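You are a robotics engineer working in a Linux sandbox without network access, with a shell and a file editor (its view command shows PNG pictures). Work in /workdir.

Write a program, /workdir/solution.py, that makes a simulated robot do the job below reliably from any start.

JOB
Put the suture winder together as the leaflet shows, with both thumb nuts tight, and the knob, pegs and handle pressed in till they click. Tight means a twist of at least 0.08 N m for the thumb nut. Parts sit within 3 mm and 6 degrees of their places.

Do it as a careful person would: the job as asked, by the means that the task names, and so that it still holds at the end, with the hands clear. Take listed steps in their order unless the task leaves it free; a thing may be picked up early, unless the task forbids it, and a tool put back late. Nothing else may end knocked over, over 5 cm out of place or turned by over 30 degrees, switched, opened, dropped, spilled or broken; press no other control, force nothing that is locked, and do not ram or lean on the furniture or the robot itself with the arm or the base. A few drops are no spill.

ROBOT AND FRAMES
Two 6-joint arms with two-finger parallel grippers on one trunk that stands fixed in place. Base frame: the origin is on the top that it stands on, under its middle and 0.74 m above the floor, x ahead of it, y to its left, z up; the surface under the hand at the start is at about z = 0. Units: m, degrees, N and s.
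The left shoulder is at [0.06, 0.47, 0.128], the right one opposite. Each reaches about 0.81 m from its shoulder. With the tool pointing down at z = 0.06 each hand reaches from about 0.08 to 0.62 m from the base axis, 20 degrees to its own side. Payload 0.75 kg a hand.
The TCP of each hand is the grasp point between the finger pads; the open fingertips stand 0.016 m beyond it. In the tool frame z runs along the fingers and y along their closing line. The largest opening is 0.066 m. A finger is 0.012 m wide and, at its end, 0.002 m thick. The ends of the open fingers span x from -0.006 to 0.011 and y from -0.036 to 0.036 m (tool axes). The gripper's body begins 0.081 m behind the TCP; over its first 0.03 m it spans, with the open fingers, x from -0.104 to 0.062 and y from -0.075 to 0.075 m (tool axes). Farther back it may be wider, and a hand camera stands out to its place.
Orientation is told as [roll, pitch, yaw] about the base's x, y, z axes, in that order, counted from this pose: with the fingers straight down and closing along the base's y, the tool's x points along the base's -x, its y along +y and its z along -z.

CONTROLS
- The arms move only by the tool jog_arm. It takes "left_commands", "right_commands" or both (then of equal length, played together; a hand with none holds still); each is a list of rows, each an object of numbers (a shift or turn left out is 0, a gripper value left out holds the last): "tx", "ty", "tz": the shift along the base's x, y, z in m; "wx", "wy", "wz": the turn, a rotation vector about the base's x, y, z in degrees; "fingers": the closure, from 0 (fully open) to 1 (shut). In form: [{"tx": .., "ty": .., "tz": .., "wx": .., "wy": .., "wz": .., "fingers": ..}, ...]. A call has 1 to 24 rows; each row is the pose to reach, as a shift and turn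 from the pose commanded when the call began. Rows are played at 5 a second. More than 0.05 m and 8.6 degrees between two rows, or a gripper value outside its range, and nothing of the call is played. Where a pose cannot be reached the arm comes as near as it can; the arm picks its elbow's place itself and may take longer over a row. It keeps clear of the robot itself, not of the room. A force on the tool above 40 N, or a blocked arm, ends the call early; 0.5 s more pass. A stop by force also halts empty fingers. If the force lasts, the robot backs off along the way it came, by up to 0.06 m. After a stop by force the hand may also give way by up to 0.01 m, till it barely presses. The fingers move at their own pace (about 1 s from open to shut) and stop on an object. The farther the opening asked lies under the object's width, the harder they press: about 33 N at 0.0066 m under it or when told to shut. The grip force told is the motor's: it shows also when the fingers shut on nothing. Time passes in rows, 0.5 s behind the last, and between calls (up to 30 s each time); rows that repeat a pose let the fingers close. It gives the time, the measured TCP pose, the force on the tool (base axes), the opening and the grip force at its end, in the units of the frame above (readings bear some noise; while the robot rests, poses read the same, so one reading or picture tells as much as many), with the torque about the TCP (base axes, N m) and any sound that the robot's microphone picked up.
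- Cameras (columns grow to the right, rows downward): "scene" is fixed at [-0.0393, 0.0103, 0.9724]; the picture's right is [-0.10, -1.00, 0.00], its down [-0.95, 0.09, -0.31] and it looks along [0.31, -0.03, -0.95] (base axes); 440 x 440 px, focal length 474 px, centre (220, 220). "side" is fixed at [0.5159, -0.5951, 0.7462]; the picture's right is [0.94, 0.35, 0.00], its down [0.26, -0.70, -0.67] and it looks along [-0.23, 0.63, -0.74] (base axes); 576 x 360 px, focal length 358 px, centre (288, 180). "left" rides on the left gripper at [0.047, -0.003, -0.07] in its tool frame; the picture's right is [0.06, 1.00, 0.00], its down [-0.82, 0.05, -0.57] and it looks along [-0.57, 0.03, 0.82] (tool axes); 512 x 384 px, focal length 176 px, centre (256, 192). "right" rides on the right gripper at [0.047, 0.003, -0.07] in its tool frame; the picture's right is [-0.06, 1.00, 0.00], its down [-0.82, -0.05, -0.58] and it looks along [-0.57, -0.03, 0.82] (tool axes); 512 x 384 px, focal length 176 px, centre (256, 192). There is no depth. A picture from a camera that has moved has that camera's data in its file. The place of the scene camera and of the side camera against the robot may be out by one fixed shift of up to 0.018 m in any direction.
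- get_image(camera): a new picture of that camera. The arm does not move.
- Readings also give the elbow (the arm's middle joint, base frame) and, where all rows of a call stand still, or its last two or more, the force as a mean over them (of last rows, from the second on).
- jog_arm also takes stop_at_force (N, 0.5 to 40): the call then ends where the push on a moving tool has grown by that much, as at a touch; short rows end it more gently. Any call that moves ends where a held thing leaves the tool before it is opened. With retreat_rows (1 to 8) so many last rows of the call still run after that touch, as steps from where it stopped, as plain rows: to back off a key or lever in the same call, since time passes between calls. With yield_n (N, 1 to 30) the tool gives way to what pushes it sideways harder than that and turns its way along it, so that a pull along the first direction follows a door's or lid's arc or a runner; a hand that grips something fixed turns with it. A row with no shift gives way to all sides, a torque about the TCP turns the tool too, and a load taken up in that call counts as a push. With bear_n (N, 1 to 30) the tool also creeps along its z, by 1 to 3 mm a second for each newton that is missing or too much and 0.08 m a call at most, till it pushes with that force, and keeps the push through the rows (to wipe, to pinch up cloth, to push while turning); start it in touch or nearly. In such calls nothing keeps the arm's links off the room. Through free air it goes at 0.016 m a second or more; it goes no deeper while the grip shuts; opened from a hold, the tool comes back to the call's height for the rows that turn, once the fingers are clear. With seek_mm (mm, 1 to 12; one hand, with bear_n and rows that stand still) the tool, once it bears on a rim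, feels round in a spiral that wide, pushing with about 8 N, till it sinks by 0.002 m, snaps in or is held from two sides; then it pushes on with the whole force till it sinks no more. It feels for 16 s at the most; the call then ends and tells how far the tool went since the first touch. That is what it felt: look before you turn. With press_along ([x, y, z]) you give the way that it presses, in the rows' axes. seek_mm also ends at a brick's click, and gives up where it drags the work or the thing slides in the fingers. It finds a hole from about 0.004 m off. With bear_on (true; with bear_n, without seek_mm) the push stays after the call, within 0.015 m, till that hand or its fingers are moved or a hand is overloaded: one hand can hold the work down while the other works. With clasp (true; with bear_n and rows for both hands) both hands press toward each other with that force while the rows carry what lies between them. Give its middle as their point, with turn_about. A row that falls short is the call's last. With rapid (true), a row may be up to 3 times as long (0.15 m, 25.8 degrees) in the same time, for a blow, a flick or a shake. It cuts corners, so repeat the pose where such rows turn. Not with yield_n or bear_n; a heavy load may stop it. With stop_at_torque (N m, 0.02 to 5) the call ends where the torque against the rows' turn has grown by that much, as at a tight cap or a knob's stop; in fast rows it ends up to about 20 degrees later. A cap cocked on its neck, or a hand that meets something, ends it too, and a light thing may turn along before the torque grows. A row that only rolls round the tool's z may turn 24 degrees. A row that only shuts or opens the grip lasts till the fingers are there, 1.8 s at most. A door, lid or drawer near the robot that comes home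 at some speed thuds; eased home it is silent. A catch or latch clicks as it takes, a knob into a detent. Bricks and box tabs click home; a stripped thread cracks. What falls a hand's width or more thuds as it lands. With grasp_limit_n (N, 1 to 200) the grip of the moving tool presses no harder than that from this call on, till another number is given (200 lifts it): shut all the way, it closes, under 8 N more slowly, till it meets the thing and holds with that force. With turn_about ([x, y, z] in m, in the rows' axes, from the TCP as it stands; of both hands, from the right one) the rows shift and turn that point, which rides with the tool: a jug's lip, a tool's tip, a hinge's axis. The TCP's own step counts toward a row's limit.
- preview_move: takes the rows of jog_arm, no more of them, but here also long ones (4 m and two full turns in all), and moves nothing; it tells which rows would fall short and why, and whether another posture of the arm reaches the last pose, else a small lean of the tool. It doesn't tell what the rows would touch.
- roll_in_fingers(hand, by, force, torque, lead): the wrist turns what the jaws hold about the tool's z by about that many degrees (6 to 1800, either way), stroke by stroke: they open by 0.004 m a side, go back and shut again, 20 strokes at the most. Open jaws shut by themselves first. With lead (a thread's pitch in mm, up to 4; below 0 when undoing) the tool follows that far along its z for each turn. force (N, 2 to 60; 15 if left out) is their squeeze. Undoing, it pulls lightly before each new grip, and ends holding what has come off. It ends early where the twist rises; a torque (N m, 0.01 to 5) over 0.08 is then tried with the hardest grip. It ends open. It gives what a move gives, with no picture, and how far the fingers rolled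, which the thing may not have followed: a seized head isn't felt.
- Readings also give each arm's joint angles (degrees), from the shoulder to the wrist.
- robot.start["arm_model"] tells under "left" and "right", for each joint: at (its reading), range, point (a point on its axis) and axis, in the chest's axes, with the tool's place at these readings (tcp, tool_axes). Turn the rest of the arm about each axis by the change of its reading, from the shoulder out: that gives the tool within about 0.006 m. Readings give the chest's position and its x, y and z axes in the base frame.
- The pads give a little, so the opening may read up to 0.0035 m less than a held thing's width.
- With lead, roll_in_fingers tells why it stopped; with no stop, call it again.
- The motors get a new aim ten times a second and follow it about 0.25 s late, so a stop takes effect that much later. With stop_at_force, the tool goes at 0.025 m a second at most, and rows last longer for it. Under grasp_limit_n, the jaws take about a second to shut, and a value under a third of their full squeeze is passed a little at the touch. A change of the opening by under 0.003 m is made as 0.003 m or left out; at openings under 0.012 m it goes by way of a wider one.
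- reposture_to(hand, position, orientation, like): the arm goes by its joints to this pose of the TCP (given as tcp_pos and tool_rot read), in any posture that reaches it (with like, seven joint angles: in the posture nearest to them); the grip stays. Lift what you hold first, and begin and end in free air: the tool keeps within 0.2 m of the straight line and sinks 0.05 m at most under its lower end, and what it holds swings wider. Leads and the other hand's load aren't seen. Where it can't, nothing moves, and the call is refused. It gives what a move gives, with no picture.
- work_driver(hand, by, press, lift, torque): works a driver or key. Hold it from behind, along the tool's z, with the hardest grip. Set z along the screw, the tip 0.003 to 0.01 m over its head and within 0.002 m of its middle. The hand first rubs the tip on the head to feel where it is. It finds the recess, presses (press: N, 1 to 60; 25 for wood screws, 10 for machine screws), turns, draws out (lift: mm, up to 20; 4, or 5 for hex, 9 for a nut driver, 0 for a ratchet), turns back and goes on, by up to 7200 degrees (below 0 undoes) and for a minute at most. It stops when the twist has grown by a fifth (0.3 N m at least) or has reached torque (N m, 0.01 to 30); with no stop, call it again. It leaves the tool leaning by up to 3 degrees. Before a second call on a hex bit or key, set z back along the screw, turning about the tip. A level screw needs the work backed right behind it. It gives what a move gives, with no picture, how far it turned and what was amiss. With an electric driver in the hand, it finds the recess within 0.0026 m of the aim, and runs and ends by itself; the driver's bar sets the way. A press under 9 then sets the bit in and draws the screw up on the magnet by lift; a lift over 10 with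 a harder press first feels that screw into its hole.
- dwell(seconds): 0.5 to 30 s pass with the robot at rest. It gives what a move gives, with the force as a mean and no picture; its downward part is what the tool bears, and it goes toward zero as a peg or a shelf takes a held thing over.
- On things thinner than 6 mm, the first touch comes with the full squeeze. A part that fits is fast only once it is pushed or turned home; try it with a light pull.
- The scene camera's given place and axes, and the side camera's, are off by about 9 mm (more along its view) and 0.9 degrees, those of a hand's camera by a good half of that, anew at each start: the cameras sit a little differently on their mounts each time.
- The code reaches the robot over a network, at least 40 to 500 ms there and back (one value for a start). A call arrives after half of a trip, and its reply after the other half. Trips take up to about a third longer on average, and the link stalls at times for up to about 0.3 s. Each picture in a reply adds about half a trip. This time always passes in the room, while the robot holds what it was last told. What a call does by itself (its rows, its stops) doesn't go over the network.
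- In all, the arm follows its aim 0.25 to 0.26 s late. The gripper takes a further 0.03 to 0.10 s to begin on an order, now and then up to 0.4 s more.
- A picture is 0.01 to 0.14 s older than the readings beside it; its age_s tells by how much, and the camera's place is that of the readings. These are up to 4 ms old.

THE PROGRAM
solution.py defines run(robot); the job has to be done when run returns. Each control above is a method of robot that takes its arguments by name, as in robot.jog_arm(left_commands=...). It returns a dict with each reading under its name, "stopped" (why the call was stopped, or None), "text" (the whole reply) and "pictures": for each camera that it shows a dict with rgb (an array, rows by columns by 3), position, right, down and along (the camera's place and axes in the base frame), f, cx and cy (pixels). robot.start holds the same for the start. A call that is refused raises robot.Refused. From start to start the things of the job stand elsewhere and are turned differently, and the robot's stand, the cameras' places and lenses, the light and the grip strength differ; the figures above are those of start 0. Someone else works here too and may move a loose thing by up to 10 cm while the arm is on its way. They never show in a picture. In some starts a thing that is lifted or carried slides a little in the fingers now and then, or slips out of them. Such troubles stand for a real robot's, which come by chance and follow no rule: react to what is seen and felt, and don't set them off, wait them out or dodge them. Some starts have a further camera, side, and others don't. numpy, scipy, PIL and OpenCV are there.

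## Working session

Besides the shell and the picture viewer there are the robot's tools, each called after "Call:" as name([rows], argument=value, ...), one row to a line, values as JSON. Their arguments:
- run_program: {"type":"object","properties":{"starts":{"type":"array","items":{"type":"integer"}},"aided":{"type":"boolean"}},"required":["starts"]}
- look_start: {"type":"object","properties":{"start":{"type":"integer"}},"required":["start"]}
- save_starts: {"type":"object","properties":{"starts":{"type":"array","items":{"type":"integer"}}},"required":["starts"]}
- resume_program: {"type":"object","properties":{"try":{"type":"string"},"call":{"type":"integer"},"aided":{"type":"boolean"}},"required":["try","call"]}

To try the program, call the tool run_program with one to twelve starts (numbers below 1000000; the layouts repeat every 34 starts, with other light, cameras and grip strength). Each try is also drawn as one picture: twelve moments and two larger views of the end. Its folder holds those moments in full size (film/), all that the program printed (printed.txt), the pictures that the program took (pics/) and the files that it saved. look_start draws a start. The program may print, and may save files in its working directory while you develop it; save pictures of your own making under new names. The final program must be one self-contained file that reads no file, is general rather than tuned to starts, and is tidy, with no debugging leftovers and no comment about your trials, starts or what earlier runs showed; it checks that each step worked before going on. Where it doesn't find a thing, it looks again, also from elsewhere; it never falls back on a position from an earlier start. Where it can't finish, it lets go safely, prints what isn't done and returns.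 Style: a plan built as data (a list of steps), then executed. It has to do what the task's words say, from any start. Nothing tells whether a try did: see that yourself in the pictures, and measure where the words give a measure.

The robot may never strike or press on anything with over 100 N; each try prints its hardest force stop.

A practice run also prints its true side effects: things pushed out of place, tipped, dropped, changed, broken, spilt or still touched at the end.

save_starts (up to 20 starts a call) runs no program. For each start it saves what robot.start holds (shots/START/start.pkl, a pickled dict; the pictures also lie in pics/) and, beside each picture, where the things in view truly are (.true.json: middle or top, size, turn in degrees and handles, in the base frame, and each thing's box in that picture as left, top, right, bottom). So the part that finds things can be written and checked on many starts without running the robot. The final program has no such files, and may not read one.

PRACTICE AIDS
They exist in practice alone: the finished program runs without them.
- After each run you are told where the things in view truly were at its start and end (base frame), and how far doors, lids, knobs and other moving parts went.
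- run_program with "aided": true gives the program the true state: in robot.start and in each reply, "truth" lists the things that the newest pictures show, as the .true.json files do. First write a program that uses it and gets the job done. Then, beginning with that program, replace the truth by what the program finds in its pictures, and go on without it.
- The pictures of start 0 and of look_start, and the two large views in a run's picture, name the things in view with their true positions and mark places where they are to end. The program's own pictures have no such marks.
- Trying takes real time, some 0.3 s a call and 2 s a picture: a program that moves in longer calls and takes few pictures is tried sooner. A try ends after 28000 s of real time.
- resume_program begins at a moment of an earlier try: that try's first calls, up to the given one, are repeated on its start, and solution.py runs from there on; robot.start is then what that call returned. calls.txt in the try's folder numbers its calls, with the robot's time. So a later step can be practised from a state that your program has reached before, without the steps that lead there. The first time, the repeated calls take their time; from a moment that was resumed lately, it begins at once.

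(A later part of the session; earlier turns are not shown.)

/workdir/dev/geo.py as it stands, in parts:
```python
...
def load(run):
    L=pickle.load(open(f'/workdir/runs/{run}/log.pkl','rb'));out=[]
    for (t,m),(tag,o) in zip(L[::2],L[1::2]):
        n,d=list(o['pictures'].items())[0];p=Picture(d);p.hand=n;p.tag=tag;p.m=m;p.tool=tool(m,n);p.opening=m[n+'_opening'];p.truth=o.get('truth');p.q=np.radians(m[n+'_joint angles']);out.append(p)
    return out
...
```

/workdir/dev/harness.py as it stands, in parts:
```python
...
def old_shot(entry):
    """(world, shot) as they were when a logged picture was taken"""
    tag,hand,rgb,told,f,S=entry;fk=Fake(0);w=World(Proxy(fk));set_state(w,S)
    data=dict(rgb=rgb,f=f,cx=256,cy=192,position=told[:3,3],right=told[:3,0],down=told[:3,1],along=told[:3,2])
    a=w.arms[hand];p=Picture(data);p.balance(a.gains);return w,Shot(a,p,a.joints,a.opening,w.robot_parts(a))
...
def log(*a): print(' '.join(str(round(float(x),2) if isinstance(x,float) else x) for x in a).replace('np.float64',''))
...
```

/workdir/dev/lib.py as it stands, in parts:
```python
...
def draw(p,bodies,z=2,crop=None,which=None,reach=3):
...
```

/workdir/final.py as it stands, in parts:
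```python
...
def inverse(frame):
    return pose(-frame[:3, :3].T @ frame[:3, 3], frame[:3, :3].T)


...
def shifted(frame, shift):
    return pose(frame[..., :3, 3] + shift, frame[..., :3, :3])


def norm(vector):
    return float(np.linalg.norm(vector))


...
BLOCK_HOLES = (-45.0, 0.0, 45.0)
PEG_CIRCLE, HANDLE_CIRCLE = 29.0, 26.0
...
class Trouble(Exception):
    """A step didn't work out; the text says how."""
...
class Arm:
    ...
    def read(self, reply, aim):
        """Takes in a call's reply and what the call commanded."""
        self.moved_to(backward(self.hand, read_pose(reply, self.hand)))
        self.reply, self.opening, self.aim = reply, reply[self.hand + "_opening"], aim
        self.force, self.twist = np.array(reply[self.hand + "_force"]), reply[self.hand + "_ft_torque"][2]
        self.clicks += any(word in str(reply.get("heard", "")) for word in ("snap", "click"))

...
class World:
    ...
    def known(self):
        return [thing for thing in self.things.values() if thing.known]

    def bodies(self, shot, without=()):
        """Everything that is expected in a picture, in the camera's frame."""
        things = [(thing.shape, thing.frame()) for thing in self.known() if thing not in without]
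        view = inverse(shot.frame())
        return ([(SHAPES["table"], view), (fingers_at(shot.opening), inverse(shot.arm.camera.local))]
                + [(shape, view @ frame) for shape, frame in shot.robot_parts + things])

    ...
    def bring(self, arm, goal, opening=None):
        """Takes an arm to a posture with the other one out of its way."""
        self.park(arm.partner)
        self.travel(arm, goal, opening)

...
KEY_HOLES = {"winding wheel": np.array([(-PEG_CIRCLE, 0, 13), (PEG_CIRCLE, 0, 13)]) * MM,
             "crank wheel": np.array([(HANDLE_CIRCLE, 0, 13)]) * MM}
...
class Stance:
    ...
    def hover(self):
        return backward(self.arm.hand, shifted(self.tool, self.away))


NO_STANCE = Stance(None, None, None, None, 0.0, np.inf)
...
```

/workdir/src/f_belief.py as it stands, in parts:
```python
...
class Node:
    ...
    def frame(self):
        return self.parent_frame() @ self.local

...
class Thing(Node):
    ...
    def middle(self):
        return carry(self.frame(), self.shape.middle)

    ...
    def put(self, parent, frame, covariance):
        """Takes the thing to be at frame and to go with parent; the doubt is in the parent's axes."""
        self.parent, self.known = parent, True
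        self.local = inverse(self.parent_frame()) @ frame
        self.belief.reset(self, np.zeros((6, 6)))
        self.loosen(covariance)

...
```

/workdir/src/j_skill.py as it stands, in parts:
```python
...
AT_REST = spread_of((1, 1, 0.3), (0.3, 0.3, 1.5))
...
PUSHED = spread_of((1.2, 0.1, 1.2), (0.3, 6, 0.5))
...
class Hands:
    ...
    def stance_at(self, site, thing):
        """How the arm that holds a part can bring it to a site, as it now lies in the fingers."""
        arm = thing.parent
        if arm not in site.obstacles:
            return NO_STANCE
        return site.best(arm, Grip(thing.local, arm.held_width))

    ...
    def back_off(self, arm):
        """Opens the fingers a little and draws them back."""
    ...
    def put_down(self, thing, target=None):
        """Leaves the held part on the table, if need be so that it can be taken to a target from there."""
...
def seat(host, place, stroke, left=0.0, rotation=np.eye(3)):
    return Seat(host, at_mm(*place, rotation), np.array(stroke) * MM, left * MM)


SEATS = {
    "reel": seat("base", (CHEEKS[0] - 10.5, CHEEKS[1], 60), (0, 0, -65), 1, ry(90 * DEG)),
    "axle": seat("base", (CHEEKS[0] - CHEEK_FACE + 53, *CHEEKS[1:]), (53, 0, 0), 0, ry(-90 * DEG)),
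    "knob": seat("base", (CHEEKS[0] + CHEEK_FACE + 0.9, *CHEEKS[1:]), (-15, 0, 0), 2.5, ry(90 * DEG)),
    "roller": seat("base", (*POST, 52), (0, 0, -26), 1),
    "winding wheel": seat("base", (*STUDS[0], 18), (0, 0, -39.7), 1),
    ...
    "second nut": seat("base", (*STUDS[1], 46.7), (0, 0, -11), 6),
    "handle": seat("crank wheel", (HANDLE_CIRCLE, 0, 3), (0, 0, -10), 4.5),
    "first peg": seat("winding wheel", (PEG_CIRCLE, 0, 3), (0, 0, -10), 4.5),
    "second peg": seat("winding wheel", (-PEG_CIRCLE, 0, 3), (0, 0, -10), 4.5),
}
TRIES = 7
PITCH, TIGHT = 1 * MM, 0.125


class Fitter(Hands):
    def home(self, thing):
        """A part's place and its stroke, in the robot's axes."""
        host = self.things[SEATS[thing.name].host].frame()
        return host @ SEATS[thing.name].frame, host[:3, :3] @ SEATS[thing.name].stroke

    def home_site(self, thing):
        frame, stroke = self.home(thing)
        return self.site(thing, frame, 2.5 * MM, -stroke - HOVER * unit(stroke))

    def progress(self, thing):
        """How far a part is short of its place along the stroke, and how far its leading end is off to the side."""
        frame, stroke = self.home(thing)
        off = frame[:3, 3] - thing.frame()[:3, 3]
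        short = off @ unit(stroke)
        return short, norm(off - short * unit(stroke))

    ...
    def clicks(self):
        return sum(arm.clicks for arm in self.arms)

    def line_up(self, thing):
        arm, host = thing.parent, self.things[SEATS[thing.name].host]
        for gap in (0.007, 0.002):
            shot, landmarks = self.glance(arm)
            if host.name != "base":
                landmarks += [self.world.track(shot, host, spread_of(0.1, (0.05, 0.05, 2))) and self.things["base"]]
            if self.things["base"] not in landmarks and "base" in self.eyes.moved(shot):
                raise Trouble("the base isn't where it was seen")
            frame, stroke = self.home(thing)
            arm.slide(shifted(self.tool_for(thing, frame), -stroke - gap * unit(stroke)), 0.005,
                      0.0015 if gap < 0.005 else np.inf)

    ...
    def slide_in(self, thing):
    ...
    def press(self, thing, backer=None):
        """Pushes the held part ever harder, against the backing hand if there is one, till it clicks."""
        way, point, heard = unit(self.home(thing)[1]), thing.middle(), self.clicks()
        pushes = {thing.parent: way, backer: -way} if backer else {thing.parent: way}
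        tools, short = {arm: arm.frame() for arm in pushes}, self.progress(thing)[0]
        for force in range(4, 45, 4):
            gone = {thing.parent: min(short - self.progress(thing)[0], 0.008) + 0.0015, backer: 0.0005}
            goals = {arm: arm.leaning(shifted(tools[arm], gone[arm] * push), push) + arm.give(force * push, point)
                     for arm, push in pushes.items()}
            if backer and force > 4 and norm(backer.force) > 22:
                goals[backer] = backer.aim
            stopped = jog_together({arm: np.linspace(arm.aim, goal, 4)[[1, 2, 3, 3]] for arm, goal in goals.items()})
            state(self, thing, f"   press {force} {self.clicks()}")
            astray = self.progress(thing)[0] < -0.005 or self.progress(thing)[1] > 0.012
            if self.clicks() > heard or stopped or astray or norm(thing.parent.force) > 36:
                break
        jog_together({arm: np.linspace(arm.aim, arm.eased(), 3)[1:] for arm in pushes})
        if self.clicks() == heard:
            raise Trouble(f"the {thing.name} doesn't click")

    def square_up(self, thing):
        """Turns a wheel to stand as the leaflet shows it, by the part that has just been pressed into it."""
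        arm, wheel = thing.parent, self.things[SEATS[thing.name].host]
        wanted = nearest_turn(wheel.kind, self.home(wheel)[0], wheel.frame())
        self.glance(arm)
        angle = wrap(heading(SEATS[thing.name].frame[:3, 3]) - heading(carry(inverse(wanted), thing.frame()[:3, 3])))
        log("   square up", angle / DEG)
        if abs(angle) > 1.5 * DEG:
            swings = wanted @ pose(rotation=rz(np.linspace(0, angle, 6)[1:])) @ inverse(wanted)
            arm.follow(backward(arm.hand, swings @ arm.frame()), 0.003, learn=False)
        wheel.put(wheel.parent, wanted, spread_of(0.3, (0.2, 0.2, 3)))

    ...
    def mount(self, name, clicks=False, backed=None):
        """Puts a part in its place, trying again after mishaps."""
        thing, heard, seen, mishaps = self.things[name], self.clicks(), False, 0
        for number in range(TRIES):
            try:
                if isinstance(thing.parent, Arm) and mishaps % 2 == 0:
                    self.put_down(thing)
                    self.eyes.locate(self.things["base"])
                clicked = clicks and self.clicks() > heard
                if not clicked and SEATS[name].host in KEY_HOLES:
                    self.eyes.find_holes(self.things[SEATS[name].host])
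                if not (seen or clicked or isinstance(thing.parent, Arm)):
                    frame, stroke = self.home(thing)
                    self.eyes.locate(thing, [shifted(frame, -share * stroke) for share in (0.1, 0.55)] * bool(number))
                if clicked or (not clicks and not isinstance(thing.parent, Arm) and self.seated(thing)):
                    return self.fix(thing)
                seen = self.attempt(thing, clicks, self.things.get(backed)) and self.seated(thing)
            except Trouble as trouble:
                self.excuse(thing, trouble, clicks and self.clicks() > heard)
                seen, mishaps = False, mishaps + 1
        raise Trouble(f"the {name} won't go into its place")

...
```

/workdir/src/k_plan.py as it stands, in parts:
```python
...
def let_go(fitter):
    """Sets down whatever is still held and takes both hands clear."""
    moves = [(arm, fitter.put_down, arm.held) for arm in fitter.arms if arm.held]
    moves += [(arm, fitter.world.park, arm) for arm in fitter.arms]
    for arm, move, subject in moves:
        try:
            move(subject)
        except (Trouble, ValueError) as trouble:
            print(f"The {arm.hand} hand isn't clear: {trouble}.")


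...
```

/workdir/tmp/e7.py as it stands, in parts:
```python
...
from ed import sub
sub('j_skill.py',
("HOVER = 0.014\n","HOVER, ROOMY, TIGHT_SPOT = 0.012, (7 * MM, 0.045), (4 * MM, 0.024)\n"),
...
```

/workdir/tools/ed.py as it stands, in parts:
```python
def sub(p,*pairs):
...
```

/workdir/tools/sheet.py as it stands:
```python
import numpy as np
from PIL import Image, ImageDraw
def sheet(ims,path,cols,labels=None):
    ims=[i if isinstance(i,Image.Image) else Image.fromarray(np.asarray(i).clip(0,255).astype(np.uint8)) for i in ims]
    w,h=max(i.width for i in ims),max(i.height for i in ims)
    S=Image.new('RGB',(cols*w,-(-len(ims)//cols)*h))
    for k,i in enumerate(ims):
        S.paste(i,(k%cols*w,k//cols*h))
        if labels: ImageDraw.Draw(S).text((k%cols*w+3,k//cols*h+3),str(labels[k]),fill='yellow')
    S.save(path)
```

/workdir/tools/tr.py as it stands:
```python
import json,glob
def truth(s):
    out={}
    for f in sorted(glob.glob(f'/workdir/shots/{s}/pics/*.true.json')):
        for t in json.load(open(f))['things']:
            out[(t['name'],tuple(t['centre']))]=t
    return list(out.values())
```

```bash
cd /workdir && cp -r src tmp/src_034 && python3 - <<'E'
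import sys,re;sys.path.insert(0,'tools')
from ed import sub
p='/workdir/src/j_skill.py';s=open(p).read()
s=re.sub(r'SEATS\[(thing|nut)\.name\]',r'\1.seat',s).replace('SEATS[name]','thing.seat')
open(p,'w').write(s)
sub('j_skill.py',
('''(HANDLE_CIRCLE, 0, 3), (0, 0, -10), 4.5)''','''(HANDLE_CIRCLE, 0, 3), (0, 0, -10), 2.5)'''),
('''PEG_CIRCLE, 0, 3), (0, 0, -10), 4.5)''','''PEG_CIRCLE, 0, 3), (0, 0, -10), 3.5)'''),
('''TRIES = 7
''','''BLOCK_SEATS = [seat("block", (x, 0, 7), (0, 0, -11), 2) for x in BLOCK_HOLES]
TRIES = 7
'''),
('''class Fitter(Hands):
''','''class Fitter(Hands):
    def __init__(self, world):
        super().__init__(world)
        for name, place in SEATS.items():
            self.things[name].seat = place

'''),
('''            if host.name != "base":
                landmarks +=''','''            if host.kind in KEY_HOLES:
                landmarks +='''),
('''        if self.clicks() == heard:
            raise Trouble(f"the {thing.name} doesn't click")
''','''        if self.clicks() == heard:
            if not backer:
                slid = max(short - self.progress(thing)[0] - 0.001, 0)
                thing.put(thing.parent, shifted(thing.frame(), -slid * way), PUSHED)
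            raise Trouble(f"the {thing.name} doesn't click")
'''),
('''    def square_up(self''','''    def put_back(self, peg):
        """Stands a held peg in a free hole of its block; False if the hand can't bring it to one."""
        block, options = self.things["block"], []
        others = [thing.middle() for thing in self.world.known() if thing.kind == "peg" and thing is not peg]
        try:
            for peg.seat in BLOCK_SEATS * block.known:
                if all(norm((spot - self.home(peg)[0][:3, 3])[:2]) > 0.02 for spot in others):
                    options.append((self.stance_at(self.home_site(peg), peg), peg.seat))
            stance, peg.seat = min(options, key=lambda option: option[0].cost, default=(NO_STANCE, None))
            log("   put back", stance.cost)
            if stance.cost > 12:
                return False
            self.world.bring(stance.arm, stance.hover())
            self.slide_in(peg)
            self.back_off(stance.arm)
            peg.put(block, self.home(peg)[0], AT_REST)
            return True
        finally:
            peg.seat = SEATS[peg.name]

    def put_away(self, thing):
        if not (thing.kind == "peg" and self.put_back(thing)):
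            self.put_down(thing)

    def square_up(self'''),
('''                if isinstance(thing.parent, Arm) and mishaps % 2 == 0:
                    self.put_down(thing)
''','''                if isinstance(thing.parent, Arm) and mishaps % 2 == 0:
                    self.put_away(thing)
'''),
)
sub('k_plan.py',('fitter.put_down','fitter.put_away'))
E
grep -n "letdowns = " src/f_belief.py; grep -n "SEATS" src/*.py dev/*.py | cut -c1-140
```

```text
83:        self.name, self.kind, self.looks, self.letdowns = name, kind, 0, []
src/j_skill.py:205:SEATS = {
src/j_skill.py:218:BLOCK_SEATS = [seat("block", (x, 0, 7), (0, 0, -11), 2) for x in BLOCK_HOLES]
src/j_skill.py:226:        for name, place in SEATS.items():
src/j_skill.py:358:            for peg.seat in BLOCK_SEATS * block.known:
src/j_skill.py:371:            peg.seat = SEATS[peg.name]
```

```bash
cd /workdir && python3 dev/dry.py 0 2>&1 | cut -c1-200 | head -20; cat dev/dry.py | cut -c1-200 | head -30
```

```text
multiprocessing.pool.RemoteTraceback: 
"""
Traceback (most recent call last):
  File "/workdir/dev/dry.py", line 59, in one
    plans=[('%s%.1f%s'%((o[2] or '-')[0],o[1],'D'*bool(o[3:4] and o[3]=='detour'))) for o in OUT if o[0].strip() in('plan','screwing')]
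                        ~~~~~~~~~~~~~^^^
IndexError: invalid index to scalar variable.
"""

The above exception was the direct cause of the following exception:

Traceback (most recent call last):
  File "/workdir/dev/dry.py", line 66, in <module>
    for r in p.imap(one,S): builtins.print(r,flush=True)
             ~~~~~~^^^^^^^
# planning-only dry run: belief = truth, arms move exactly. usage: dry.py [-v] [-j seed] starts...
exec(open('/workdir/dev/lib.py').read());exec(open('/workdir/dev/harness.py').read())
import builtins,traceback,multiprocessing as mp
VERB='-v' in sys.argv
OUT=[]
def log(*a):
    if VERB: builtins.print(*a)
    if a[0].strip() in('plan','bracing','screwing','put down'): OUT.append(a)
def print(*a):
    OUT.append(('!',*a))
    if VERB: builtins.print(*a)
state=lambda *a:None
def _f(self,postures,pace=.04,opening=None,learn=True):
    self.joints=self.aim=np.atleast_2d(postures)[-1].copy()
    if opening is not None: self.opening=opening
Arm.follow=_f
def _sf(self,opening,**k): self.opening=opening
Arm.set_fingers=_sf
def _ta(self,aim): self.joints=self.aim=aim
Arm.take_aim=_ta
World.shoot=lambda self,arm:Shot(arm,None,arm.joints,arm.opening,[])
World.track=lambda self,*a:True
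World.measure=lambda self,*a:True
World.turn_round=lambda *a:False
Eyes.moved=lambda self,shot:[]
def _loc(self,thing,places=()):
    if not self.look_at(thing): print('no close view of',thing.name)
Eyes.locate=_loc
def _fh(self,wheel):
    if not [s for f in(-90,30) for s in self.close_view(wheel.middle(),facing=f,lean=0)]: print('no view of holes')
```

Call:
run_program(starts=[1,2,3,42,4,6], aided=true)

```text
start 1: the program ran to its end; ended at 870 s after 391 calls; force stops 0; side effects: none; picture: runs/035_start1/film.png
truly, at the start (base frame, m): winder base middle [0.351, 0.006, 0.04], turned -98.0 degrees; yellow line reel middle [0.41, 0.369, 0.055], turned -49.0 degrees; reel axle middle [0.319, 0.392, 0.022], turned -169.0 degrees; guide roller middle [0.217, 0.171, 0.01], turned 59.0 degrees; winding wheel middle [0.122, 0.062, 0.014], turned 81.0 degrees; crank wheel middle [0.046, -0.157, 0.014], turned -132.0 degrees; axle knob middle [0.323, 0.317, 0.022], turned -178.0 degrees; thumb nut middle [0.175, -0.241, 0.006], turned -93.0 degrees; thumb nut middle [0.328, -0.405, 0.006], turned -163.0 degrees; winding peg middle [0.346, -0.204, 0.038], turned -107.0 degrees; winding peg middle [0.334, -0.247, 0.038], turned -107.0 degrees; crank handle middle [0.156, -0.147, 0.008], turned -154.0 degrees; peg block middle [0.333, -0.247, 0.009], turned -107.0 degrees; spool rest middle [0.37, 0.368, 0.017], turned -88.0 degrees; leaflet middle [0.583, 0.008, 0.133], turned -91.0 degrees
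truly, at the end (base frame, m): winder base middle [0.351, 0.006, 0.04], turned -98.0 degrees; yellow line reel middle [0.41, 0.369, 0.055], turned -49.0 degrees; reel axle middle [0.319, 0.392, 0.022], turned -169.0 degrees; guide roller middle [0.217, 0.171, 0.01], turned 59.0 degrees; winding wheel middle [0.313, -0.019, 0.032], turned -99.0 degrees; crank wheel middle [0.35, -0.087, 0.032], turned -163.0 degrees; axle knob middle [0.323, 0.317, 0.022], turned -178.0 degrees; thumb nut middle [0.175, -0.241, 0.006], turned -93.0 degrees; thumb nut middle [0.328, -0.405, 0.006], turned -163.0 degrees; winding peg middle [0.333, -0.19, 0.021], turned 62.0 degrees; winding peg middle [0.317, 0.01, 0.052], turned -84.0 degrees; crank handle middle [0.326, -0.094, 0.043], turned -58.0 degrees; spool rest middle [0.37, 0.368, 0.017], turned -88.0 degrees; peg block middle [0.332, -0.248, 0.009], turned -107.0 degrees
The fault: on the rim handle
Mishap with the handle: the handle slides in the fingers and doesn't click.
The fault: on the rim first peg
The fault: dropping second peg [ 353. -195.   71.]
Mishap with the second peg: the second peg was dropped on purpose.
Mishap with the second peg: the second peg isn't where it was seen.
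Mishap with the second peg: the second peg is nowhere to be seen.
Mishap with the second peg: no hand can take the second peg from where it lies to its place.
Mishap with the second peg: no hand can take the second peg from where it lies to its place.
Mishap with the second peg: no hand can take the second peg from where it lies to its place.
Mishap with the second peg: the second peg isn't where it was seen.
Giving (dev goes on): the second peg won't go into its place
calls 391 shots 108 real 651 cpu 233

start 2: the program ran to its end; ended at 1153 s after 513 calls; force stops 0; side effects: none; picture: runs/035_start2/film.png
truly, at the start (base frame, m): winder base middle [0.314, -0.003, 0.04], turned -86.0 degrees; yellow line reel middle [0.328, 0.254, 0.055], turned -48.0 degrees; reel axle middle [0.237, 0.275, 0.022], turned -168.0 degrees; guide roller middle [0.155, 0.317, 0.01], turned 47.0 degrees; winding wheel middle [0.374, -0.419, 0.014], turned -110.0 degrees; crank wheel middle [0.063, -0.12, 0.014], turned -155.0 degrees; axle knob middle [0.242, 0.201, 0.022], turned -177.0 degrees; thumb nut middle [0.129, -0.252, 0.006], turned 11.0 degrees; thumb nut middle [0.581, -0.297, 0.006], turned -111.0 degrees; winding peg middle [0.41, -0.215, 0.038], turned -92.0 degrees; winding peg middle [0.408, -0.26, 0.038], turned -92.0 degrees; crank handle middle [0.218, -0.219, 0.008], turned -113.0 degrees; spool rest middle [0.288, 0.252, 0.017], turned -87.0 degrees; leaflet middle [0.532, 0.105, 0.133], turned -91.0 degrees; peg block middle [0.408, -0.26, 0.009], turned -92.0 degrees
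truly, at the end (base frame, m): winder base middle [0.314, -0.003, 0.04], turned -86.0 degrees; yellow line reel middle [0.328, 0.254, 0.055], turned -48.0 degrees; reel axle middle [0.237, 0.275, 0.022], turned -168.0 degrees; guide roller middle [0.155, 0.317, 0.01], turned 47.0 degrees; winding wheel middle [0.281, -0.036, 0.032], turned 92.0 degrees; crank wheel middle [0.332, -0.094, 0.032], turned -84.0 degrees; axle knob middle [0.242, 0.201, 0.022], turned -177.0 degrees; thumb nut middle [0.129, -0.252, 0.006], turned 11.0 degrees; thumb nut middle [0.581, -0.297, 0.006], turned -111.0 degrees; winding peg middle [0.279, -0.007, 0.052], turned -6.0 degrees; winding peg middle [0.104, -0.1, 0.004], turned 90.0 degrees; crank handle middle [0.335, -0.119, 0.043], turned -132.0 degrees; spool rest middle [0.288, 0.252, 0.017], turned -87.0 degrees; peg block middle [0.406, -0.259, 0.009], turned -94.0 degrees
The fault: dropping handle [ 336. -128.   74.]
Mishap with the handle: the handle was dropped on purpose.
The fault: dropping first peg [ 411. -254.   71.]
Mishap with the first peg: the first peg was dropped on purpose.
Mishap with the first peg: the first peg isn't where it was seen.
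Mishap with the first peg: the first peg slipped out of the right hand.
Mishap with the first peg: the first peg isn't where it was seen.
Mishap with the first peg: the first peg isn't where it was seen.
Mishap with the first peg: the first peg isn't where it was seen.
Mishap with the first peg: the first peg slides in the fingers and doesn't click.
Giving (dev goes on): the first peg won't go into its place
The fault: on the rim second peg
Mishap with the second peg: the second peg slides in the fingers and doesn't click.
Mishap with the second peg: the second peg doesn't click.
Mishap with the second peg: no hand can take the second peg from where it lies to its place.
Mishap with the second peg: the second peg isn't where it was seen.
Mishap with the second peg: the second peg isn't where it was seen.
Mishap with the second peg: the fingers didn't shut squarely on the second peg.
Giving (dev goes on): the second peg won't go into its place
calls 513 shots 151 real 623 cpu 152

start 3: the program ran to its end; ended at 1961 s after 976 calls; force stops 0; side effects: none; picture: runs/035_start3/film.png
truly, at the start (base frame, m): winder base middle [0.345, 0.009, 0.04], turned -85.0 degrees; yellow line reel middle [0.428, 0.32, 0.055], turned -55.0 degrees; reel axle middle [0.339, 0.351, 0.022], turned -175.0 degrees; guide roller middle [0.198, -0.123, 0.01], turned 66.0 degrees; winding wheel middle [0.453, -0.228, 0.014], turned -114.0 degrees; crank wheel middle [0.497, -0.383, 0.014], turned -15.0 degrees; axle knob middle [0.336, 0.277, 0.022], turned 176.0 degrees; thumb nut middle [0.118, -0.277, 0.006], turned -16.0 degrees; thumb nut middle [0.342, -0.224, 0.006], turned 110.0 degrees; winding peg middle [0.217, -0.191, 0.038], turned -63.0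 degrees; winding peg middle [0.237, -0.231, 0.038], turned -63.0 degrees; crank handle middle [0.386, -0.359, 0.008], turned -80.0 degrees; peg block middle [0.237, -0.231, 0.009], turned -63.0 degrees; leaflet middle [0.633, -0.008, 0.133], turned -89.0 degrees; spool rest middle [0.388, 0.322, 0.017], turned -94.0 degrees
truly, at the end (base frame, m): winder base middle [0.345, 0.009, 0.04], turned -85.0 degrees; yellow line reel middle [0.428, 0.32, 0.055], turned -55.0 degrees; reel axle middle [0.339, 0.351, 0.022], turned -175.0 degrees; guide roller middle [0.14, -0.176, 0.01], turned 47.0 degrees; winding wheel middle [0.313, -0.023, 0.032], turned 87.0 degrees; crank wheel middle [0.195, -0.161, 0.016], turned -165.0 degrees; axle knob middle [0.336, 0.277, 0.022], turned 176.0 degrees; thumb nut middle [0.118, -0.277, 0.006], turned -16.0 degrees; thumb nut middle [0.342, -0.224, 0.006], turned 110.0 degrees; winding peg middle [0.302, -0.001, 0.063], turned 16.0 degrees; winding peg middle [0.216, -0.196, 0.038], turned 10.0 degrees; crank handle middle [0.441, -0.211, 0.008], turned 27.0 degrees; spool rest middle [0.388, 0.322, 0.017], turned -94.0 degrees; peg block middle [0.237, -0.236, 0.009], turned -62.0 degrees
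The fault: dropping crank wheel [358. -89.  94.]
Mishap with the crank wheel: the crank wheel was dropped on purpose.
Mishap with the crank wheel: the crank wheel isn't where it was seen.
Mishap with the crank wheel: the fingers didn't shut squarely on the crank wheel.
Mishap with the crank wheel: the crank wheel is nowhere to be seen.
Mishap with the crank wheel: the crank wheel is nowhere to be seen.
Mishap with the crank wheel: the crank wheel is nowhere to be seen.
Mishap with the crank wheel: the crank wheel is nowhere to be seen.
Giving (dev goes on): the crank wheel won't go into its place
The fault: dropping handle [ 395. -350.   41.]
Mishap with the handle: the handle was dropped on purpose.
Mishap with the handle: the handle slides in the fingers and doesn't click.
Mishap with the handle: the handle slides in the fingers and doesn't click.
Mishap with the handle: the handle slides in the fingers and doesn't click.
Mishap with the handle: the handle slides in the fingers and doesn't click.
Mishap with the handle: the handle slides in the fingers and doesn't click.
Mishap with the handle: the handle slides in the fingers and doesn't click.
Giving (dev goes on): the handle won't go into its place
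The fault: dropping first peg [304.  -5.  71.]
Mishap with the first peg: the first peg was dropped on purpose.
Mishap with the first peg: the first peg isn't where it was seen.
Mishap with the first peg: the first peg isn't where it was seen.
Mishap with the first peg: the first peg is nowhere to be seen.
Mishap with the first peg: the first peg isn't where it was seen.
Mishap with the first peg: the first peg isn't where it was seen.
Mishap with the first peg: the first peg is nowhere to be seen.
Giving (dev goes on): the first peg won't go into its place
The fault: on the rim second peg
Mishap with the second peg: the second peg slides in the fingers and doesn't click.
Mishap with the second peg: the second peg isn't where it was seen.
Mishap with the second peg: the second peg isn't where it was seen.
Mishap with the second peg: the second peg isn't where it was seen.
Mishap with the second peg: the second peg is nowhere to be seen.
Mishap with the second peg: no hand can take the second peg from where it lies to its place.
Mishap with the second peg: no hand can take the second peg from where it lies to its place.
Giving (dev goes on): the second peg won't go into its place
calls 976 shots 299 real 1024 cpu 284

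start 42: the program ran to its end; ended at 1016 s after 456 calls; force stops 0; side effects: none; picture: runs/035_start42/film.png
truly, at the start (base frame, m): winder base middle [0.366, -0.032, 0.04], turned -89.0 degrees; yellow line reel middle [0.387, 0.235, 0.055], turned -62.0 degrees; reel axle middle [0.304, 0.278, 0.022], turned 178.0 degrees; guide roller middle [0.494, -0.061, 0.01], turned -45.0 degrees; winding wheel middle [0.441, -0.246, 0.014], turned -90.0 degrees; crank wheel middle [0.335, -0.284, 0.014], turned -68.0 degrees; axle knob middle [0.291, 0.204, 0.022], turned 169.0 degrees; thumb nut middle [0.148, -0.068, 0.006], turned -96.0 degrees; thumb nut middle [0.224, -0.106, 0.006], turned 72.0 degrees; winding peg middle [0.235, -0.216, 0.038], turned -102.0 degrees; winding peg middle [0.226, -0.26, 0.038], turned -102.0 degrees; crank handle middle [0.556, -0.414, 0.008], turned -30.0 degrees; peg block middle [0.226, -0.26, 0.009], turned -102.0 degrees; spool rest middle [0.348, 0.243, 0.017], turned -101.0 degrees; leaflet middle [0.633, -0.068, 0.133], turned -91.0 degrees
truly, at the end (base frame, m): winder base middle [0.366, -0.032, 0.04], turned -89.0 degrees; yellow line reel middle [0.387, 0.235, 0.055], turned -62.0 degrees; reel axle middle [0.304, 0.278, 0.022], turned 178.0 degrees; guide roller middle [0.494, -0.061, 0.01], turned -45.0 degrees; winding wheel middle [0.331, -0.063, 0.032], turned 89.0 degrees; crank wheel middle [0.379, -0.124, 0.032], turned -90.0 degrees; axle knob middle [0.291, 0.204, 0.022], turned 169.0 degrees; thumb nut middle [0.148, -0.068, 0.006], turned -96.0 degrees; thumb nut middle [0.224, -0.106, 0.006], turned 72.0 degrees; winding peg middle [0.331, -0.091, 0.052], turned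 115.0 degrees; winding peg middle [0.323, -0.009, 0.029], turned 27.0 degrees; crank handle middle [0.38, -0.149, 0.043], turned -65.0 degrees; peg block middle [0.224, -0.261, 0.009], turned -101.0 degrees; spool rest middle [0.348, 0.243, 0.017], turned -101.0 degrees
The fault: dropping winding wheel [330. -68.  93.]
Mishap with the winding wheel: the winding wheel was dropped on purpose.
The fault: on the rim first peg
Mishap with the first peg: the first peg slides in the fingers and doesn't click.
Mishap with the first peg: the first peg is nowhere to be seen.
Mishap with the first peg: the first peg isn't where it was seen.
Mishap with the first peg: the first peg isn't where it was seen.
Mishap with the first peg: no hand can take the first peg from where it lies to its place.
The fault: dropping second peg [331. -41.  79.]
Mishap with the second peg: the second peg was dropped on purpose.
Mishap with the second peg: the second peg isn't where it was seen.
Mishap with the second peg: the second peg isn't where it was seen.
Mishap with the second peg: the second peg isn't where it was seen.
Mishap with the second peg: the second peg is nowhere to be seen.
Mishap with the second peg: the second peg isn't where it was seen.
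Mishap with the second peg: the fingers didn't shut squarely on the second peg.
Giving (dev goes on): the second peg won't go into its place
calls 456 shots 135 real 641 cpu 210

start 4: the program ran to its end; ended at 1510 s after 738 calls; force stops 0; side effects: none; picture: runs/035_start4/film.png
truly, at the start (base frame, m): winder base middle [0.406, -0.024, 0.04], turned -101.0 degrees; yellow line reel middle [0.433, 0.325, 0.055], turned -43.0 degrees; reel axle middle [0.341, 0.338, 0.022], turned -163.0 degrees; guide roller middle [0.211, -0.061, 0.01], turned -115.0 degrees; winding wheel middle [0.47, -0.319, 0.014], turned 48.0 degrees; crank wheel middle [0.183, -0.142, 0.014], turned 73.0 degrees; axle knob middle [0.352, 0.264, 0.022], turned -172.0 degrees; thumb nut middle [0.193, -0.279, 0.006], turned 41.0 degrees; thumb nut middle [0.143, 0.025, 0.006], turned 125.0 degrees; winding peg middle [0.316, -0.267, 0.038], turned -91.0 degrees; winding peg middle [0.315, -0.312, 0.038], turned -91.0 degrees; crank handle middle [0.247, -0.307, 0.008], turned 131.0 degrees; peg block middle [0.315, -0.312, 0.009], turned -91.0 degrees; spool rest middle [0.394, 0.32, 0.017], turned -82.0 degrees; leaflet middle [0.632, -0.015, 0.133], turned -90.0 degrees
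truly, at the end (base frame, m): winder base middle [0.406, -0.024, 0.04], turned -101.0 degrees; yellow line reel middle [0.448, 0.228, 0.018], turned 93.0 degrees; reel axle middle [0.183, 0.469, 0.009], turned -159.0 degrees; guide roller middle [0.366, 0.074, 0.062], turned -13.0 degrees; winding wheel middle [0.47, -0.319, 0.014], turned 48.0 degrees; crank wheel middle [0.183, -0.142, 0.014], turned 73.0 degrees; axle knob middle [0.253, 0.153, 0.012], turned 29.0 degrees; thumb nut middle [0.193, -0.279, 0.006], turned 41.0 degrees; thumb nut middle [0.143, 0.025, 0.006], turned 125.0 degrees; winding peg middle [0.316, -0.267, 0.038], turned -91.0 degrees; winding peg middle [0.315, -0.312, 0.038], turned -91.0 degrees; crank handle middle [0.247, -0.307, 0.008], turned 131.0 degrees; spool rest middle [0.394, 0.32, 0.017], turned -82.0 degrees; peg block middle [0.315, -0.312, 0.009], turned -91.0 degrees
The fault: dropping reel [430. 336.  87.]
Mishap with the reel: the reel was dropped on purpose.
Mishap with the reel: no hand can take the reel from where it lies to its place.
Mishap with the reel: no hand can take the reel from where it lies to its place.
Mishap with the reel: no hand can take the reel from where it lies to its place.
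Mishap with the reel: the reel is nowhere to be seen.
Mishap with the reel: no hand can take the reel from where it lies to its place.
Mishap with the reel: no hand can take the reel from where it lies to its place.
Giving (dev goes on): the reel won't go into its place
The fault: dropping axle [340. 351.  56.]
Mishap with the axle: the axle was dropped on purpose.
Mishap with the axle: the robot refused jog_arm (row 1 steps farther than a row can; nothing moved).
Mishap with the axle: the robot refused jog_arm (row 1 steps farther than a row can; nothing moved).
Mishap with the axle: no hand can take the axle from where it lies to its place.
Mishap with the axle: the axle isn't where it was seen.
Mishap with the axle: the axle is nowhere to be seen.
Mishap with the axle: the axle is nowhere to be seen.
Giving (dev goes on): the axle won't go into its place
The fault: dropping knob [357. 277.  56.]
Mishap with the knob: the knob was dropped on purpose.
Mishap with the knob: the axle isn't where it was seen.
Mishap with the knob: the axle isn't where it was seen.
Mishap with the knob: the axle isn't where it was seen.
Mishap with the knob: the axle isn't where it was seen.
Mishap with the knob: the axle isn't where it was seen.
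Mishap with the knob: the axle isn't where it was seen.
Giving (dev goes on): the knob won't go into its place
The fault: dropping roller [359.  69. 111.]
Mishap with the roller: the roller was dropped on purpose.
Mishap with the roller: the roller isn't where it was seen.
calls 738 shots 233 real 813 cpu 217

start 6: the program ran to its end; ended at 1006 s after 459 calls; force stops 1, the hardest at 42 N; side effects: none; picture: runs/035_start6/film.png
truly, at the start (base frame, m): winder base middle [0.35, -0.018, 0.04], turned -73.0 degrees; yellow line reel middle [0.399, 0.28, 0.055], turned -66.0 degrees; reel axle middle [0.319, 0.328, 0.022], turned 174.0 degrees; guide roller middle [0.18, 0.187, 0.01], turned 55.0 degrees; winding wheel middle [0.104, -0.022, 0.014], turned -177.0 degrees; crank wheel middle [0.07, -0.235, 0.014], turned -145.0 degrees; axle knob middle [0.301, 0.255, 0.022], turned 165.0 degrees; thumb nut middle [0.517, -0.293, 0.006], turned -159.0 degrees; thumb nut middle [0.461, -0.466, 0.006], turned 48.0 degrees; winding peg middle [0.363, -0.246, 0.038], turned -98.0 degrees; winding peg middle [0.356, -0.291, 0.038], turned -98.0 degrees; crank handle middle [0.204, -0.278, 0.008], turned 142.0 degrees; spool rest middle [0.361, 0.29, 0.017], turned -105.0 degrees; leaflet middle [0.611, -0.029, 0.133], turned -90.0 degrees; peg block middle [0.356, -0.291, 0.009], turned -98.0 degrees
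truly, at the end (base frame, m): winder base middle [0.35, -0.018, 0.04], turned -73.0 degrees; yellow line reel middle [0.347, 0.074, 0.062], turned 2.0 degrees; reel axle middle [0.342, 0.095, 0.066], turned 9.0 degrees; guide roller middle [0.269, 0.049, 0.062], turned 154.0 degrees; winding wheel middle [0.104, -0.022, 0.014], turned -177.0 degrees; crank wheel middle [0.07, -0.235, 0.014], turned -145.0 degrees; axle knob middle [0.211, -0.221, 0.012], turned 146.0 degrees; thumb nut middle [0.517, -0.293, 0.006], turned -159.0 degrees; thumb nut middle [0.461, -0.466, 0.006], turned 48.0 degrees; winding peg middle [0.373, -0.259, 0.038], turned -88.0 degrees; winding peg middle [0.376, -0.307, 0.038], turned -89.0 degrees; crank handle middle [0.204, -0.278, 0.008], turned 142.0 degrees; spool rest middle [0.362, 0.29, 0.017], turned -104.0 degrees; peg block middle [0.374, -0.304, 0.009], turned -89.0 degrees
The fault: dropping axle [327. 125.  78.]
Mishap with the axle: the axle was dropped on purpose.
Mishap with the axle: the axle isn't where it was seen.
The fault: dropping knob [361.  13.  77.]
Mishap with the knob: the knob was dropped on purpose.
Mishap with the knob: the knob sticks.
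Mishap with the knob: the knob lies the other way round.
Mishap with the knob: the knob doesn't click.
Mishap with the knob: the robot refused jog_arm (row 1 steps farther than a row can; nothing moved).
Mishap with the knob: the fingers didn't shut squarely on the knob.
Mishap with the knob: the fingers didn't shut squarely on the knob.
Giving (dev goes on): the knob won't go into its place
Mishap with the roller: the fingers didn't shut squarely on the roller.
Mishap with the roller: the left arm stopped in row 4 (left hand): the force on the tool passed its limit at 42 N (the readings are from after the stop); the commanded pose is now the measured one.
The fault: dropping roller [197. 170.  55.]
Mishap with the roller: the roller was dropped on purpose.
Mishap with the roller: the roller isn't where it was seen.
Mishap with the roller: the roller sticks.
calls 459 shots 111 real 497 cpu 59
```

```bash
cd /workdir; awk '/== mount first peg/,/== mount second/' runs/035_start42/dev.txt | cut -c1-150 | sed -n 8,52p; awk '/== mount handle/,/== mount first/' runs/035_start1/dev.txt | cut -c1-150 | grep -v reach | tail -22
```

```text
   in hand ((0.37), (0.38)) [-0.26  0.    0.22  0.    0.    0.  ] ['base', 'rest', 'block']
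   in hand ((0.36), (0.37)) [-0.26  0.    0.22  0.    0.    0.  ] ['base', 'rest']
   in hand ((0.4), (0.39)) [-0.26  0.    0.22  0.    0.    0.  ] ['base', 'rest']
The fault: on the rim first peg
   press 4 1 short 6.8 off 2.3 F [-0. -2. 11.] op 5.6 
   press 8 1 short 6.4 off 2.2 F [ 1.  1. 14.] op 5.6 
   press 12 1 short 6.5 off 2.1 F [-1. -0. 14.] op 5.6 
   press 16 1 short 6.4 off 2.0 F [ 1.  3. 16.] op 5.6 
   press 20 1 short 5.9 off 1.9 F [ 2.  3. 18.] op 5.6 
   press 24 1 short 5.8 off 1.9 F [ 3.  3. 19.] op 5.6 
   press 28 1 short 4.6 off 2.1 F [ 0.  0. 19.] op 5.6 
   press 32 1 short 3.8 off 2.2 F [ 4.  4. 20.] op 5.6 
   press 36 1 short -1.2 off 4.5 F [-0. -3. 17.] op 5.8 
   press 40 1 short -4.9 off 5.2 F [ 4.  5. 21.] op 5.6 
   press 44 1 short -8.9 off 5.6 F [ 0.  1. 19.] op 5.6 
Mishap with the first peg: the first peg slides in the fingers and doesn't click.
   put back 1.34
   in hand ((0.36), (0.47)) [ -4.09  -0.59 -11.88  -0.    -0.    -0.  ] ['base', 'block']
   in hand ((0.24), (0.42)) [ -4.09  -0.59 -11.88  -0.    -0.    -0.  ] ['base', 'block']
   feed short 7.6 off 0.7 F [2. 1. 4.] op 5.6 
   feed short 4.9 off 0.9 F [-2. -0. 15.] op 5.6 
   feed short 4.8 off 1.8 F [-3.  1. 23.] op 5.6 
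find base 1 [(1.89,[371,-31,40])]
  twins [1.6, 1.19]
   holes -6.0
find first peg 1 [(0.78,[-48,-239,4]),(0.49,[215,-229,4]),(0.49,[215,-229,4])]
find first peg 1 [(0.5,[-48,-238,4]),(0.23,[-209,-453,4]),(0.23,[-209,-453,4])]
find block 4 [(2.11,[233,-259,9])]
find first peg 4 [(0.55,[205,-278,4]),(0.54,[-52,-233,4]),(0.44,[203,-289,4])]
find block 6 [(2.1,[233,-260,9])]
find first peg 6 [(0.87,[37,211,4]),(0.82,[46,205,4]),(0.62,[206,-277,4])]
find first peg 1 [(0.67,[259,-139,4]),(0.66,[-52,67,4]),(0.66,[-52,67,4])]
find first peg 1 [(0.92,[264,-214,22]),(0.73,[251,-276,22]),(0.68,[240,-212,38])]
Mishap with the first peg: the first peg is nowhere to be seen.
   holes 0.0
find first peg 1 [(1.26,[269,-223,22]),(0.42,[221,-298,38]),(0.35,[247,-217,38])]
   plan 2.22 right 
   reach ((0.1), (0.08)) ['base', 'block']
Mishap with the first peg: the first peg isn't where it was seen.
   holes 0.0
find first peg 1 [(0.81,[266,-221,22]),(0.58,[247,-211,38]),(0.55,[335,-89,54])]
   plan 2.35 right 
   reach ((0.4), (0.43)) ['base', 'block']
Mishap with the first peg: the first peg isn't where it was seen.
   holes 0.0
   put down 2.61
   in hand 0.99 [ 0.9   0.08 -0.69 -0.02  2.27 -0.14] ['base']
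find handle 1 [(1.92,[189,-147,8])]
  twins [1.6, 1.34]
   plan 2.26 right 
   ends [1.   0.96]
   ends [1.   0.96]
   closed 14.3 32.8
   in hand 0.94 [ 0.81 -0.23 -0.54  0.2  -0.64  0.27] ['base']
   in hand 1.0 [ 0.51 -0.16 -1.04  0.12 -1.22  0.04] ['base', 'block']
   in hand 0.95 [ 0.44 -0.12 -1.33  0.1  -1.62  0.04] ['base', 'block']
   feed short 6.4 off 1.3 F [0. 1. 3.] op 14.3 
   feed short 1.1 off 0.6 F [-0.  1.  5.] op 14.3 
   feed short -0.3 off 1.6 F [ -4. -10.   4.] op 14.3 
   press 4 0 short -0.5 off 1.7 F [-1. -1.  9.] op 14.3 
   press 8 0 short -0.7 off 1.6 F [-1.  2. 13.] op 14.3 
   press 12 1 short -1.5 off 1.5 F [-1. -1. 15.] op 14.3 
   in hand ((0.59), (0.74)) [ 0.32 -0.19 -0.78  0.13 -1.45  0.09] ['base', 'block']
   square up 26.92
   seated? [0.28 2.69] 2.14
Done: mount the handle.
== mount first peg call 242 shot 66 t 496 real 349
```

```bash
cd /workdir && awk '/== mount first peg/,0' runs/035_start2/dev.txt | cut -c1-135 | grep -v -E "press (4|8|12|16|20) " | sed -n 8,125p
```

```text
   in hand ((0.39), (0.39)) [-0.81  0.   -1.6   0.    0.    0.  ] ['base', 'block']
The fault: dropping first peg [ 411. -254.   71.]
Mishap with the first peg: the first peg was dropped on purpose.
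   holes 0.0
find first peg 1 [(1.42,[415,-255,72]),(1.12,[411,-265,39]),(0.36,[408,-302,39])]
   plan 0.18 right 
   reach ((0.14), (0.33)) ['base', 'block']
Mishap with the first peg: the first peg isn't where it was seen.
   holes 0.0
find first peg 1 [(1.53,[405,-256,39]),(1.05,[420,-251,72]),(0.38,[287,-65,53])]
   plan 0.23 right 
   reach ((0.02), (0.38)) ['base', 'rest', 'block']
   reach ((0.21), (0.24)) ['base', 'rest', 'block']
   closed 4.0 24.0
   in hand ((0.07), (0.15)) [-0.75  0.   -0.92  0.    0.    0.  ] ['base', 'block']
   in hand ((0.17), (0.1)) [-0.75  0.   -0.92  0.    0.    0.  ] ['base', 'rest']
   in hand ((0.17), (0.31)) [-0.75  0.   -0.92  0.    0.    0.  ] ['base', 'rest']
   feed short 7.1 off 0.3 F [-1.  2.  5.] op 4.0 
   feed short 2.5 off 0.4 F [0. 1. 4.] op 4.0 
   feed short -0.9 off 0.8 F [2. 2. 6.] op 4.0 
Mishap with the first peg: the first peg slipped out of the right hand.
   holes 0.0
find first peg 1 [(1.22,[286,-59,53]),(0.77,[292,-69,49]),(0.55,[288,-63,58])]
   plan 0.63 right 
   reach ((0.15), (0.15)) ['base', 'rest']
Mishap with the first peg: the first peg isn't where it was seen.
   holes 0.0
find first peg 1 [(1.15,[286,-64,53]),(1.01,[281,-72,53]),(1.01,[283,-68,58])]
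   reach ((0.09), (0.09)) ['base', 'rest']
Mishap with the first peg: the first peg isn't where it was seen.
   holes 0.0
find first peg 1 [(0.89,[265,-88,18]),(0.55,[295,-67,53]),(0.54,[288,-70,58])]
   plan 3.19 right 
   reach ((0.16), (0.51)) ['base', 'rest']
Mishap with the first peg: the first peg isn't where it was seen.
   holes 0.0
find first peg 1 [(1.51,[274,-92,18]),(1.01,[267,-105,18]),(0.7,[270,-91,18])]
   plan 3.37 right 
   shifted base ((0.67), (0.91)) [-0.81 -0.27  0.96 -0.05  0.18  0.06]
   reach ((0.72), (0.81)) ['base', 'block']
   shifted first peg ((0.66), (0.88)) [-0.45  0.85  1.98  0.36 -0.73  0.25]
   reach ((0.66), (0.88)) ['base', 'block']
   closed 5.7 23.5
   in hand ((0.3), (0.38)) [ 1.36  0.   -0.19  0.   -0.    0.  ] ['base', 'block']
   in hand ((0.56), (0.6)) [ 1.23  0.07 -0.27 -0.15  0.06 -0.25] ['base', 'block']
   in hand ((0.58), (0.69)) [ 1.14  0.04 -0.35 -0.14 -0.04 -0.24] ['base', 'block']
   feed short 2.9 off 0.6 F [-1. -3.  6.] op 5.7 
   feed short 2.5 off 1.3 F [ -0. -10.   7.] op 5.7 
   feed short 2.0 off 1.1 F [  0. -11.   9.] op 5.7 
Mishap with the first peg: the first peg slides in the fingers and doesn't click.
Giving (dev goes on): the first peg won't go into its place
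   put back inf
   put down 0.82
   in hand ((0.21), (0.2)) [ 16.58   0.05 -11.92  -0.14  -0.04  -0.24] []
Done: mount the first peg.
== mount second peg call 309 shot 94 t 689 real 382
   holes -24.0
find second peg 1 [(1.59,[411,-217,38]),(1.52,[411,-219,38]),(0.34,[407,-309,39])]
   plan 0.29 right 
   shifted base ((0.48), (0.86)) [ 1.13  0.29  0.68 -0.1  -0.16  0.  ]
   reach 0.81 ['base', 'block']
   reach 0.84 ['base', 'block']
   closed 5.7 24.1
   in hand ((0.54), (0.54)) [-1.68  0.05 -1.22 -0.19 -0.48 -0.01] ['base', 'block']
   in hand ((0.43), (0.41)) [-1.68  0.05 -1.22 -0.19 -0.48 -0.01] ['base', 'rest']
   in hand ((0.38), (0.38)) [-1.68  0.05 -1.23 -0.19 -0.48 -0.01] ['base', 'rest']
The fault: on the rim second peg
   press 24 1 short -5.1 off 2.2 F [ 2.  5. 16.] op 5.7 
Mishap with the second peg: the second peg slides in the fingers and doesn't click.
   put back 0.84
   in hand ((0.44), (0.5)) [ 2.44  0.04 -8.55 -0.19 -0.48 -0.01] ['base', 'block']
   in hand ((0.39), (0.49)) [ 2.44  0.04 -8.55 -0.19 -0.48 -0.01] ['base', 'block']
   feed short 8.2 off 0.7 F [1. 0. 4.] op 5.7 
   feed short 6.7 off 0.9 F [ 3.  4. 13.] op 5.7 
   feed short 5.4 off 1.7 F [ 6.  5. 14.] op 5.7 
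   feed short 5.0 off 1.9 F [ 4.  3. 14.] op 5.7 
find base 1 [(2.02,[318,-4,39])]
  twins [1.7, 1.06]
   holes 3.0
find second peg 1 [(0.97,[415,-211,38]),(0.97,[415,-211,38]),(0.35,[407,-260,39])]
   plan 0.28 right 
   reach ((0.43), (0.47)) ['base', 'block']
   reach ((0.36), (0.38)) ['base', 'block']
   closed 5.6 24.2
   in hand ((0.21), (0.19)) [0.95 0.   1.18 0.   0.   0.  ] ['base', 'block']
   in hand ((0.16), (0.18)) [0.95 0.   1.18 0.   0.   0.  ] ['base', 'rest']
   in hand ((0.2), (0.27)) [0.95 0.   1.18 0.   0.   0.  ] ['base', 'rest']
   feed short 7.1 off 1.4 F [1. 2. 4.] op 5.6 
   feed short 2.4 off 1.1 F [ -6. -13.   0.] op 5.6 
   feed short -2.3 off 0.5 F [-1.  1.  4.] op 5.6 
Mishap with the second peg: the second peg doesn't click.
   put back 0.1
   in hand ((0.19), (0.26)) [0.95 0.   1.18 0.   0.   0.  ] ['base', 'block']
   in hand ((0.28), (0.28)) [0.95 0.   1.18 0.   0.   0.  ] ['base', 'block']
   feed short 7.1 off 0.8 F [ 1. -0.  4.] op 5.7 
   feed short 1.0 off 0.6 F [-1.  0.  3.] op 5.7 
   feed short -2.0 off 0.9 F [-2. -3.  4.] op 5.7 
find base 1 [(1.96,[319,-4,39])]
  twins [1.66, 1.21]
   holes 0.0
find second peg 1 [(0.91,[295,-11,58]),(0.65,[293,-7,54]),(0.58,[406,-218,39])]
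find second peg 1 [(0.91,[267,165,4]),(0.83,[265,165,4]),(0.54,[381,-34,17])]
find second peg 1 [(1.19,[250,284,12]),(0.66,[210,238,12]),(0.52,[269,163,4])]
find second peg 1 [(0.86,[248,277,12])]
   plan inf None 
Mishap with the second peg: no hand can take the second peg from where it lies to its place.
   holes 0.0
find second peg 1 [(1.39,[380,303,10]),(1.21,[344,168,10]),(1.11,[389,205,10])]
find second peg 1 [(0.92,[379,306,10])]
   plan 2.68 left 
   shifted rest ((0.21), (0.78)) [-1.27  2.36  0.74 -0.12 -0.7  -0.13]
   reach ((0.44), (0.37)) ['base', 'rest']
Mishap with the second peg: the second peg isn't where it was seen.
   holes 0.0
find second peg 1 [(0.75,[379,305,10])]
   plan 2.69 left 
   reach ((0.56), (0.64)) ['base', 'rest']
   reach ((0.13), (0.21)) ['base', 'rest']
```

```bash
cd /workdir && cat > tmp/p6.py <<'E'
exec(open('/workdir/dev/lib.py').read());exec(open('/workdir/dev/harness.py').read())
ims=[];lab=[]
for run_ in('035_start42','035_start2','035_start3','035_start1'):
    S=pickle.load(open(f'/workdir/runs/{run_}/log.pkl','rb'))['shots'];prev=None;n=0
    for i,e in enumerate(S):
        held=e[5]['arms'][e[1]]['held']
        if held and 'peg' in held:
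            z=e[5]['things'][held][2][2,3]
            if prev and prev[0]==i-1 and abs(z-prev[1])>.004 and n<2:
                n+=1
                for j in(i-1,i):
                    w,sh=old_shot(S[j]);t=w.things[held];B=w.bodies(sh)
                    im=draw(sh.picture,B,3,(206,115,306,315),[(t.shape,inverse(sh.frame())@t.frame())])
                    raw=cv2.resize(S[j][2][115:315,206:306],None,fx=3,fy=3,interpolation=cv2.INTER_CUBIC)
                    ims.append(cv2.resize(np.hstack([raw,im]),(320,320),interpolation=cv2.INTER_AREA));lab.append(f'{run_[4:]} {j}')
            prev=(i,z)
sheet(ims[:12],'/workdir/tmp/a.png',4,lab[:12])
E
python3 tmp/p6.py | cut -c1-200 | tail -5; grep -h -B1 -A0 "closed" runs/03[013]_*/dev.txt | grep closed | awk '{print int($2*2)/2}' | sort -n | uniq -c | awk '{printf "%s:%s ",$2,$1}'
```

```text
0:2 5:10 5.5:61 14:21 14.5:29 19.5:3 20:137 20.5:527 21:60 21.5:3 22:65 22.5:101 23:1 24.5:44 25:27 28:1 42.5:1 
```

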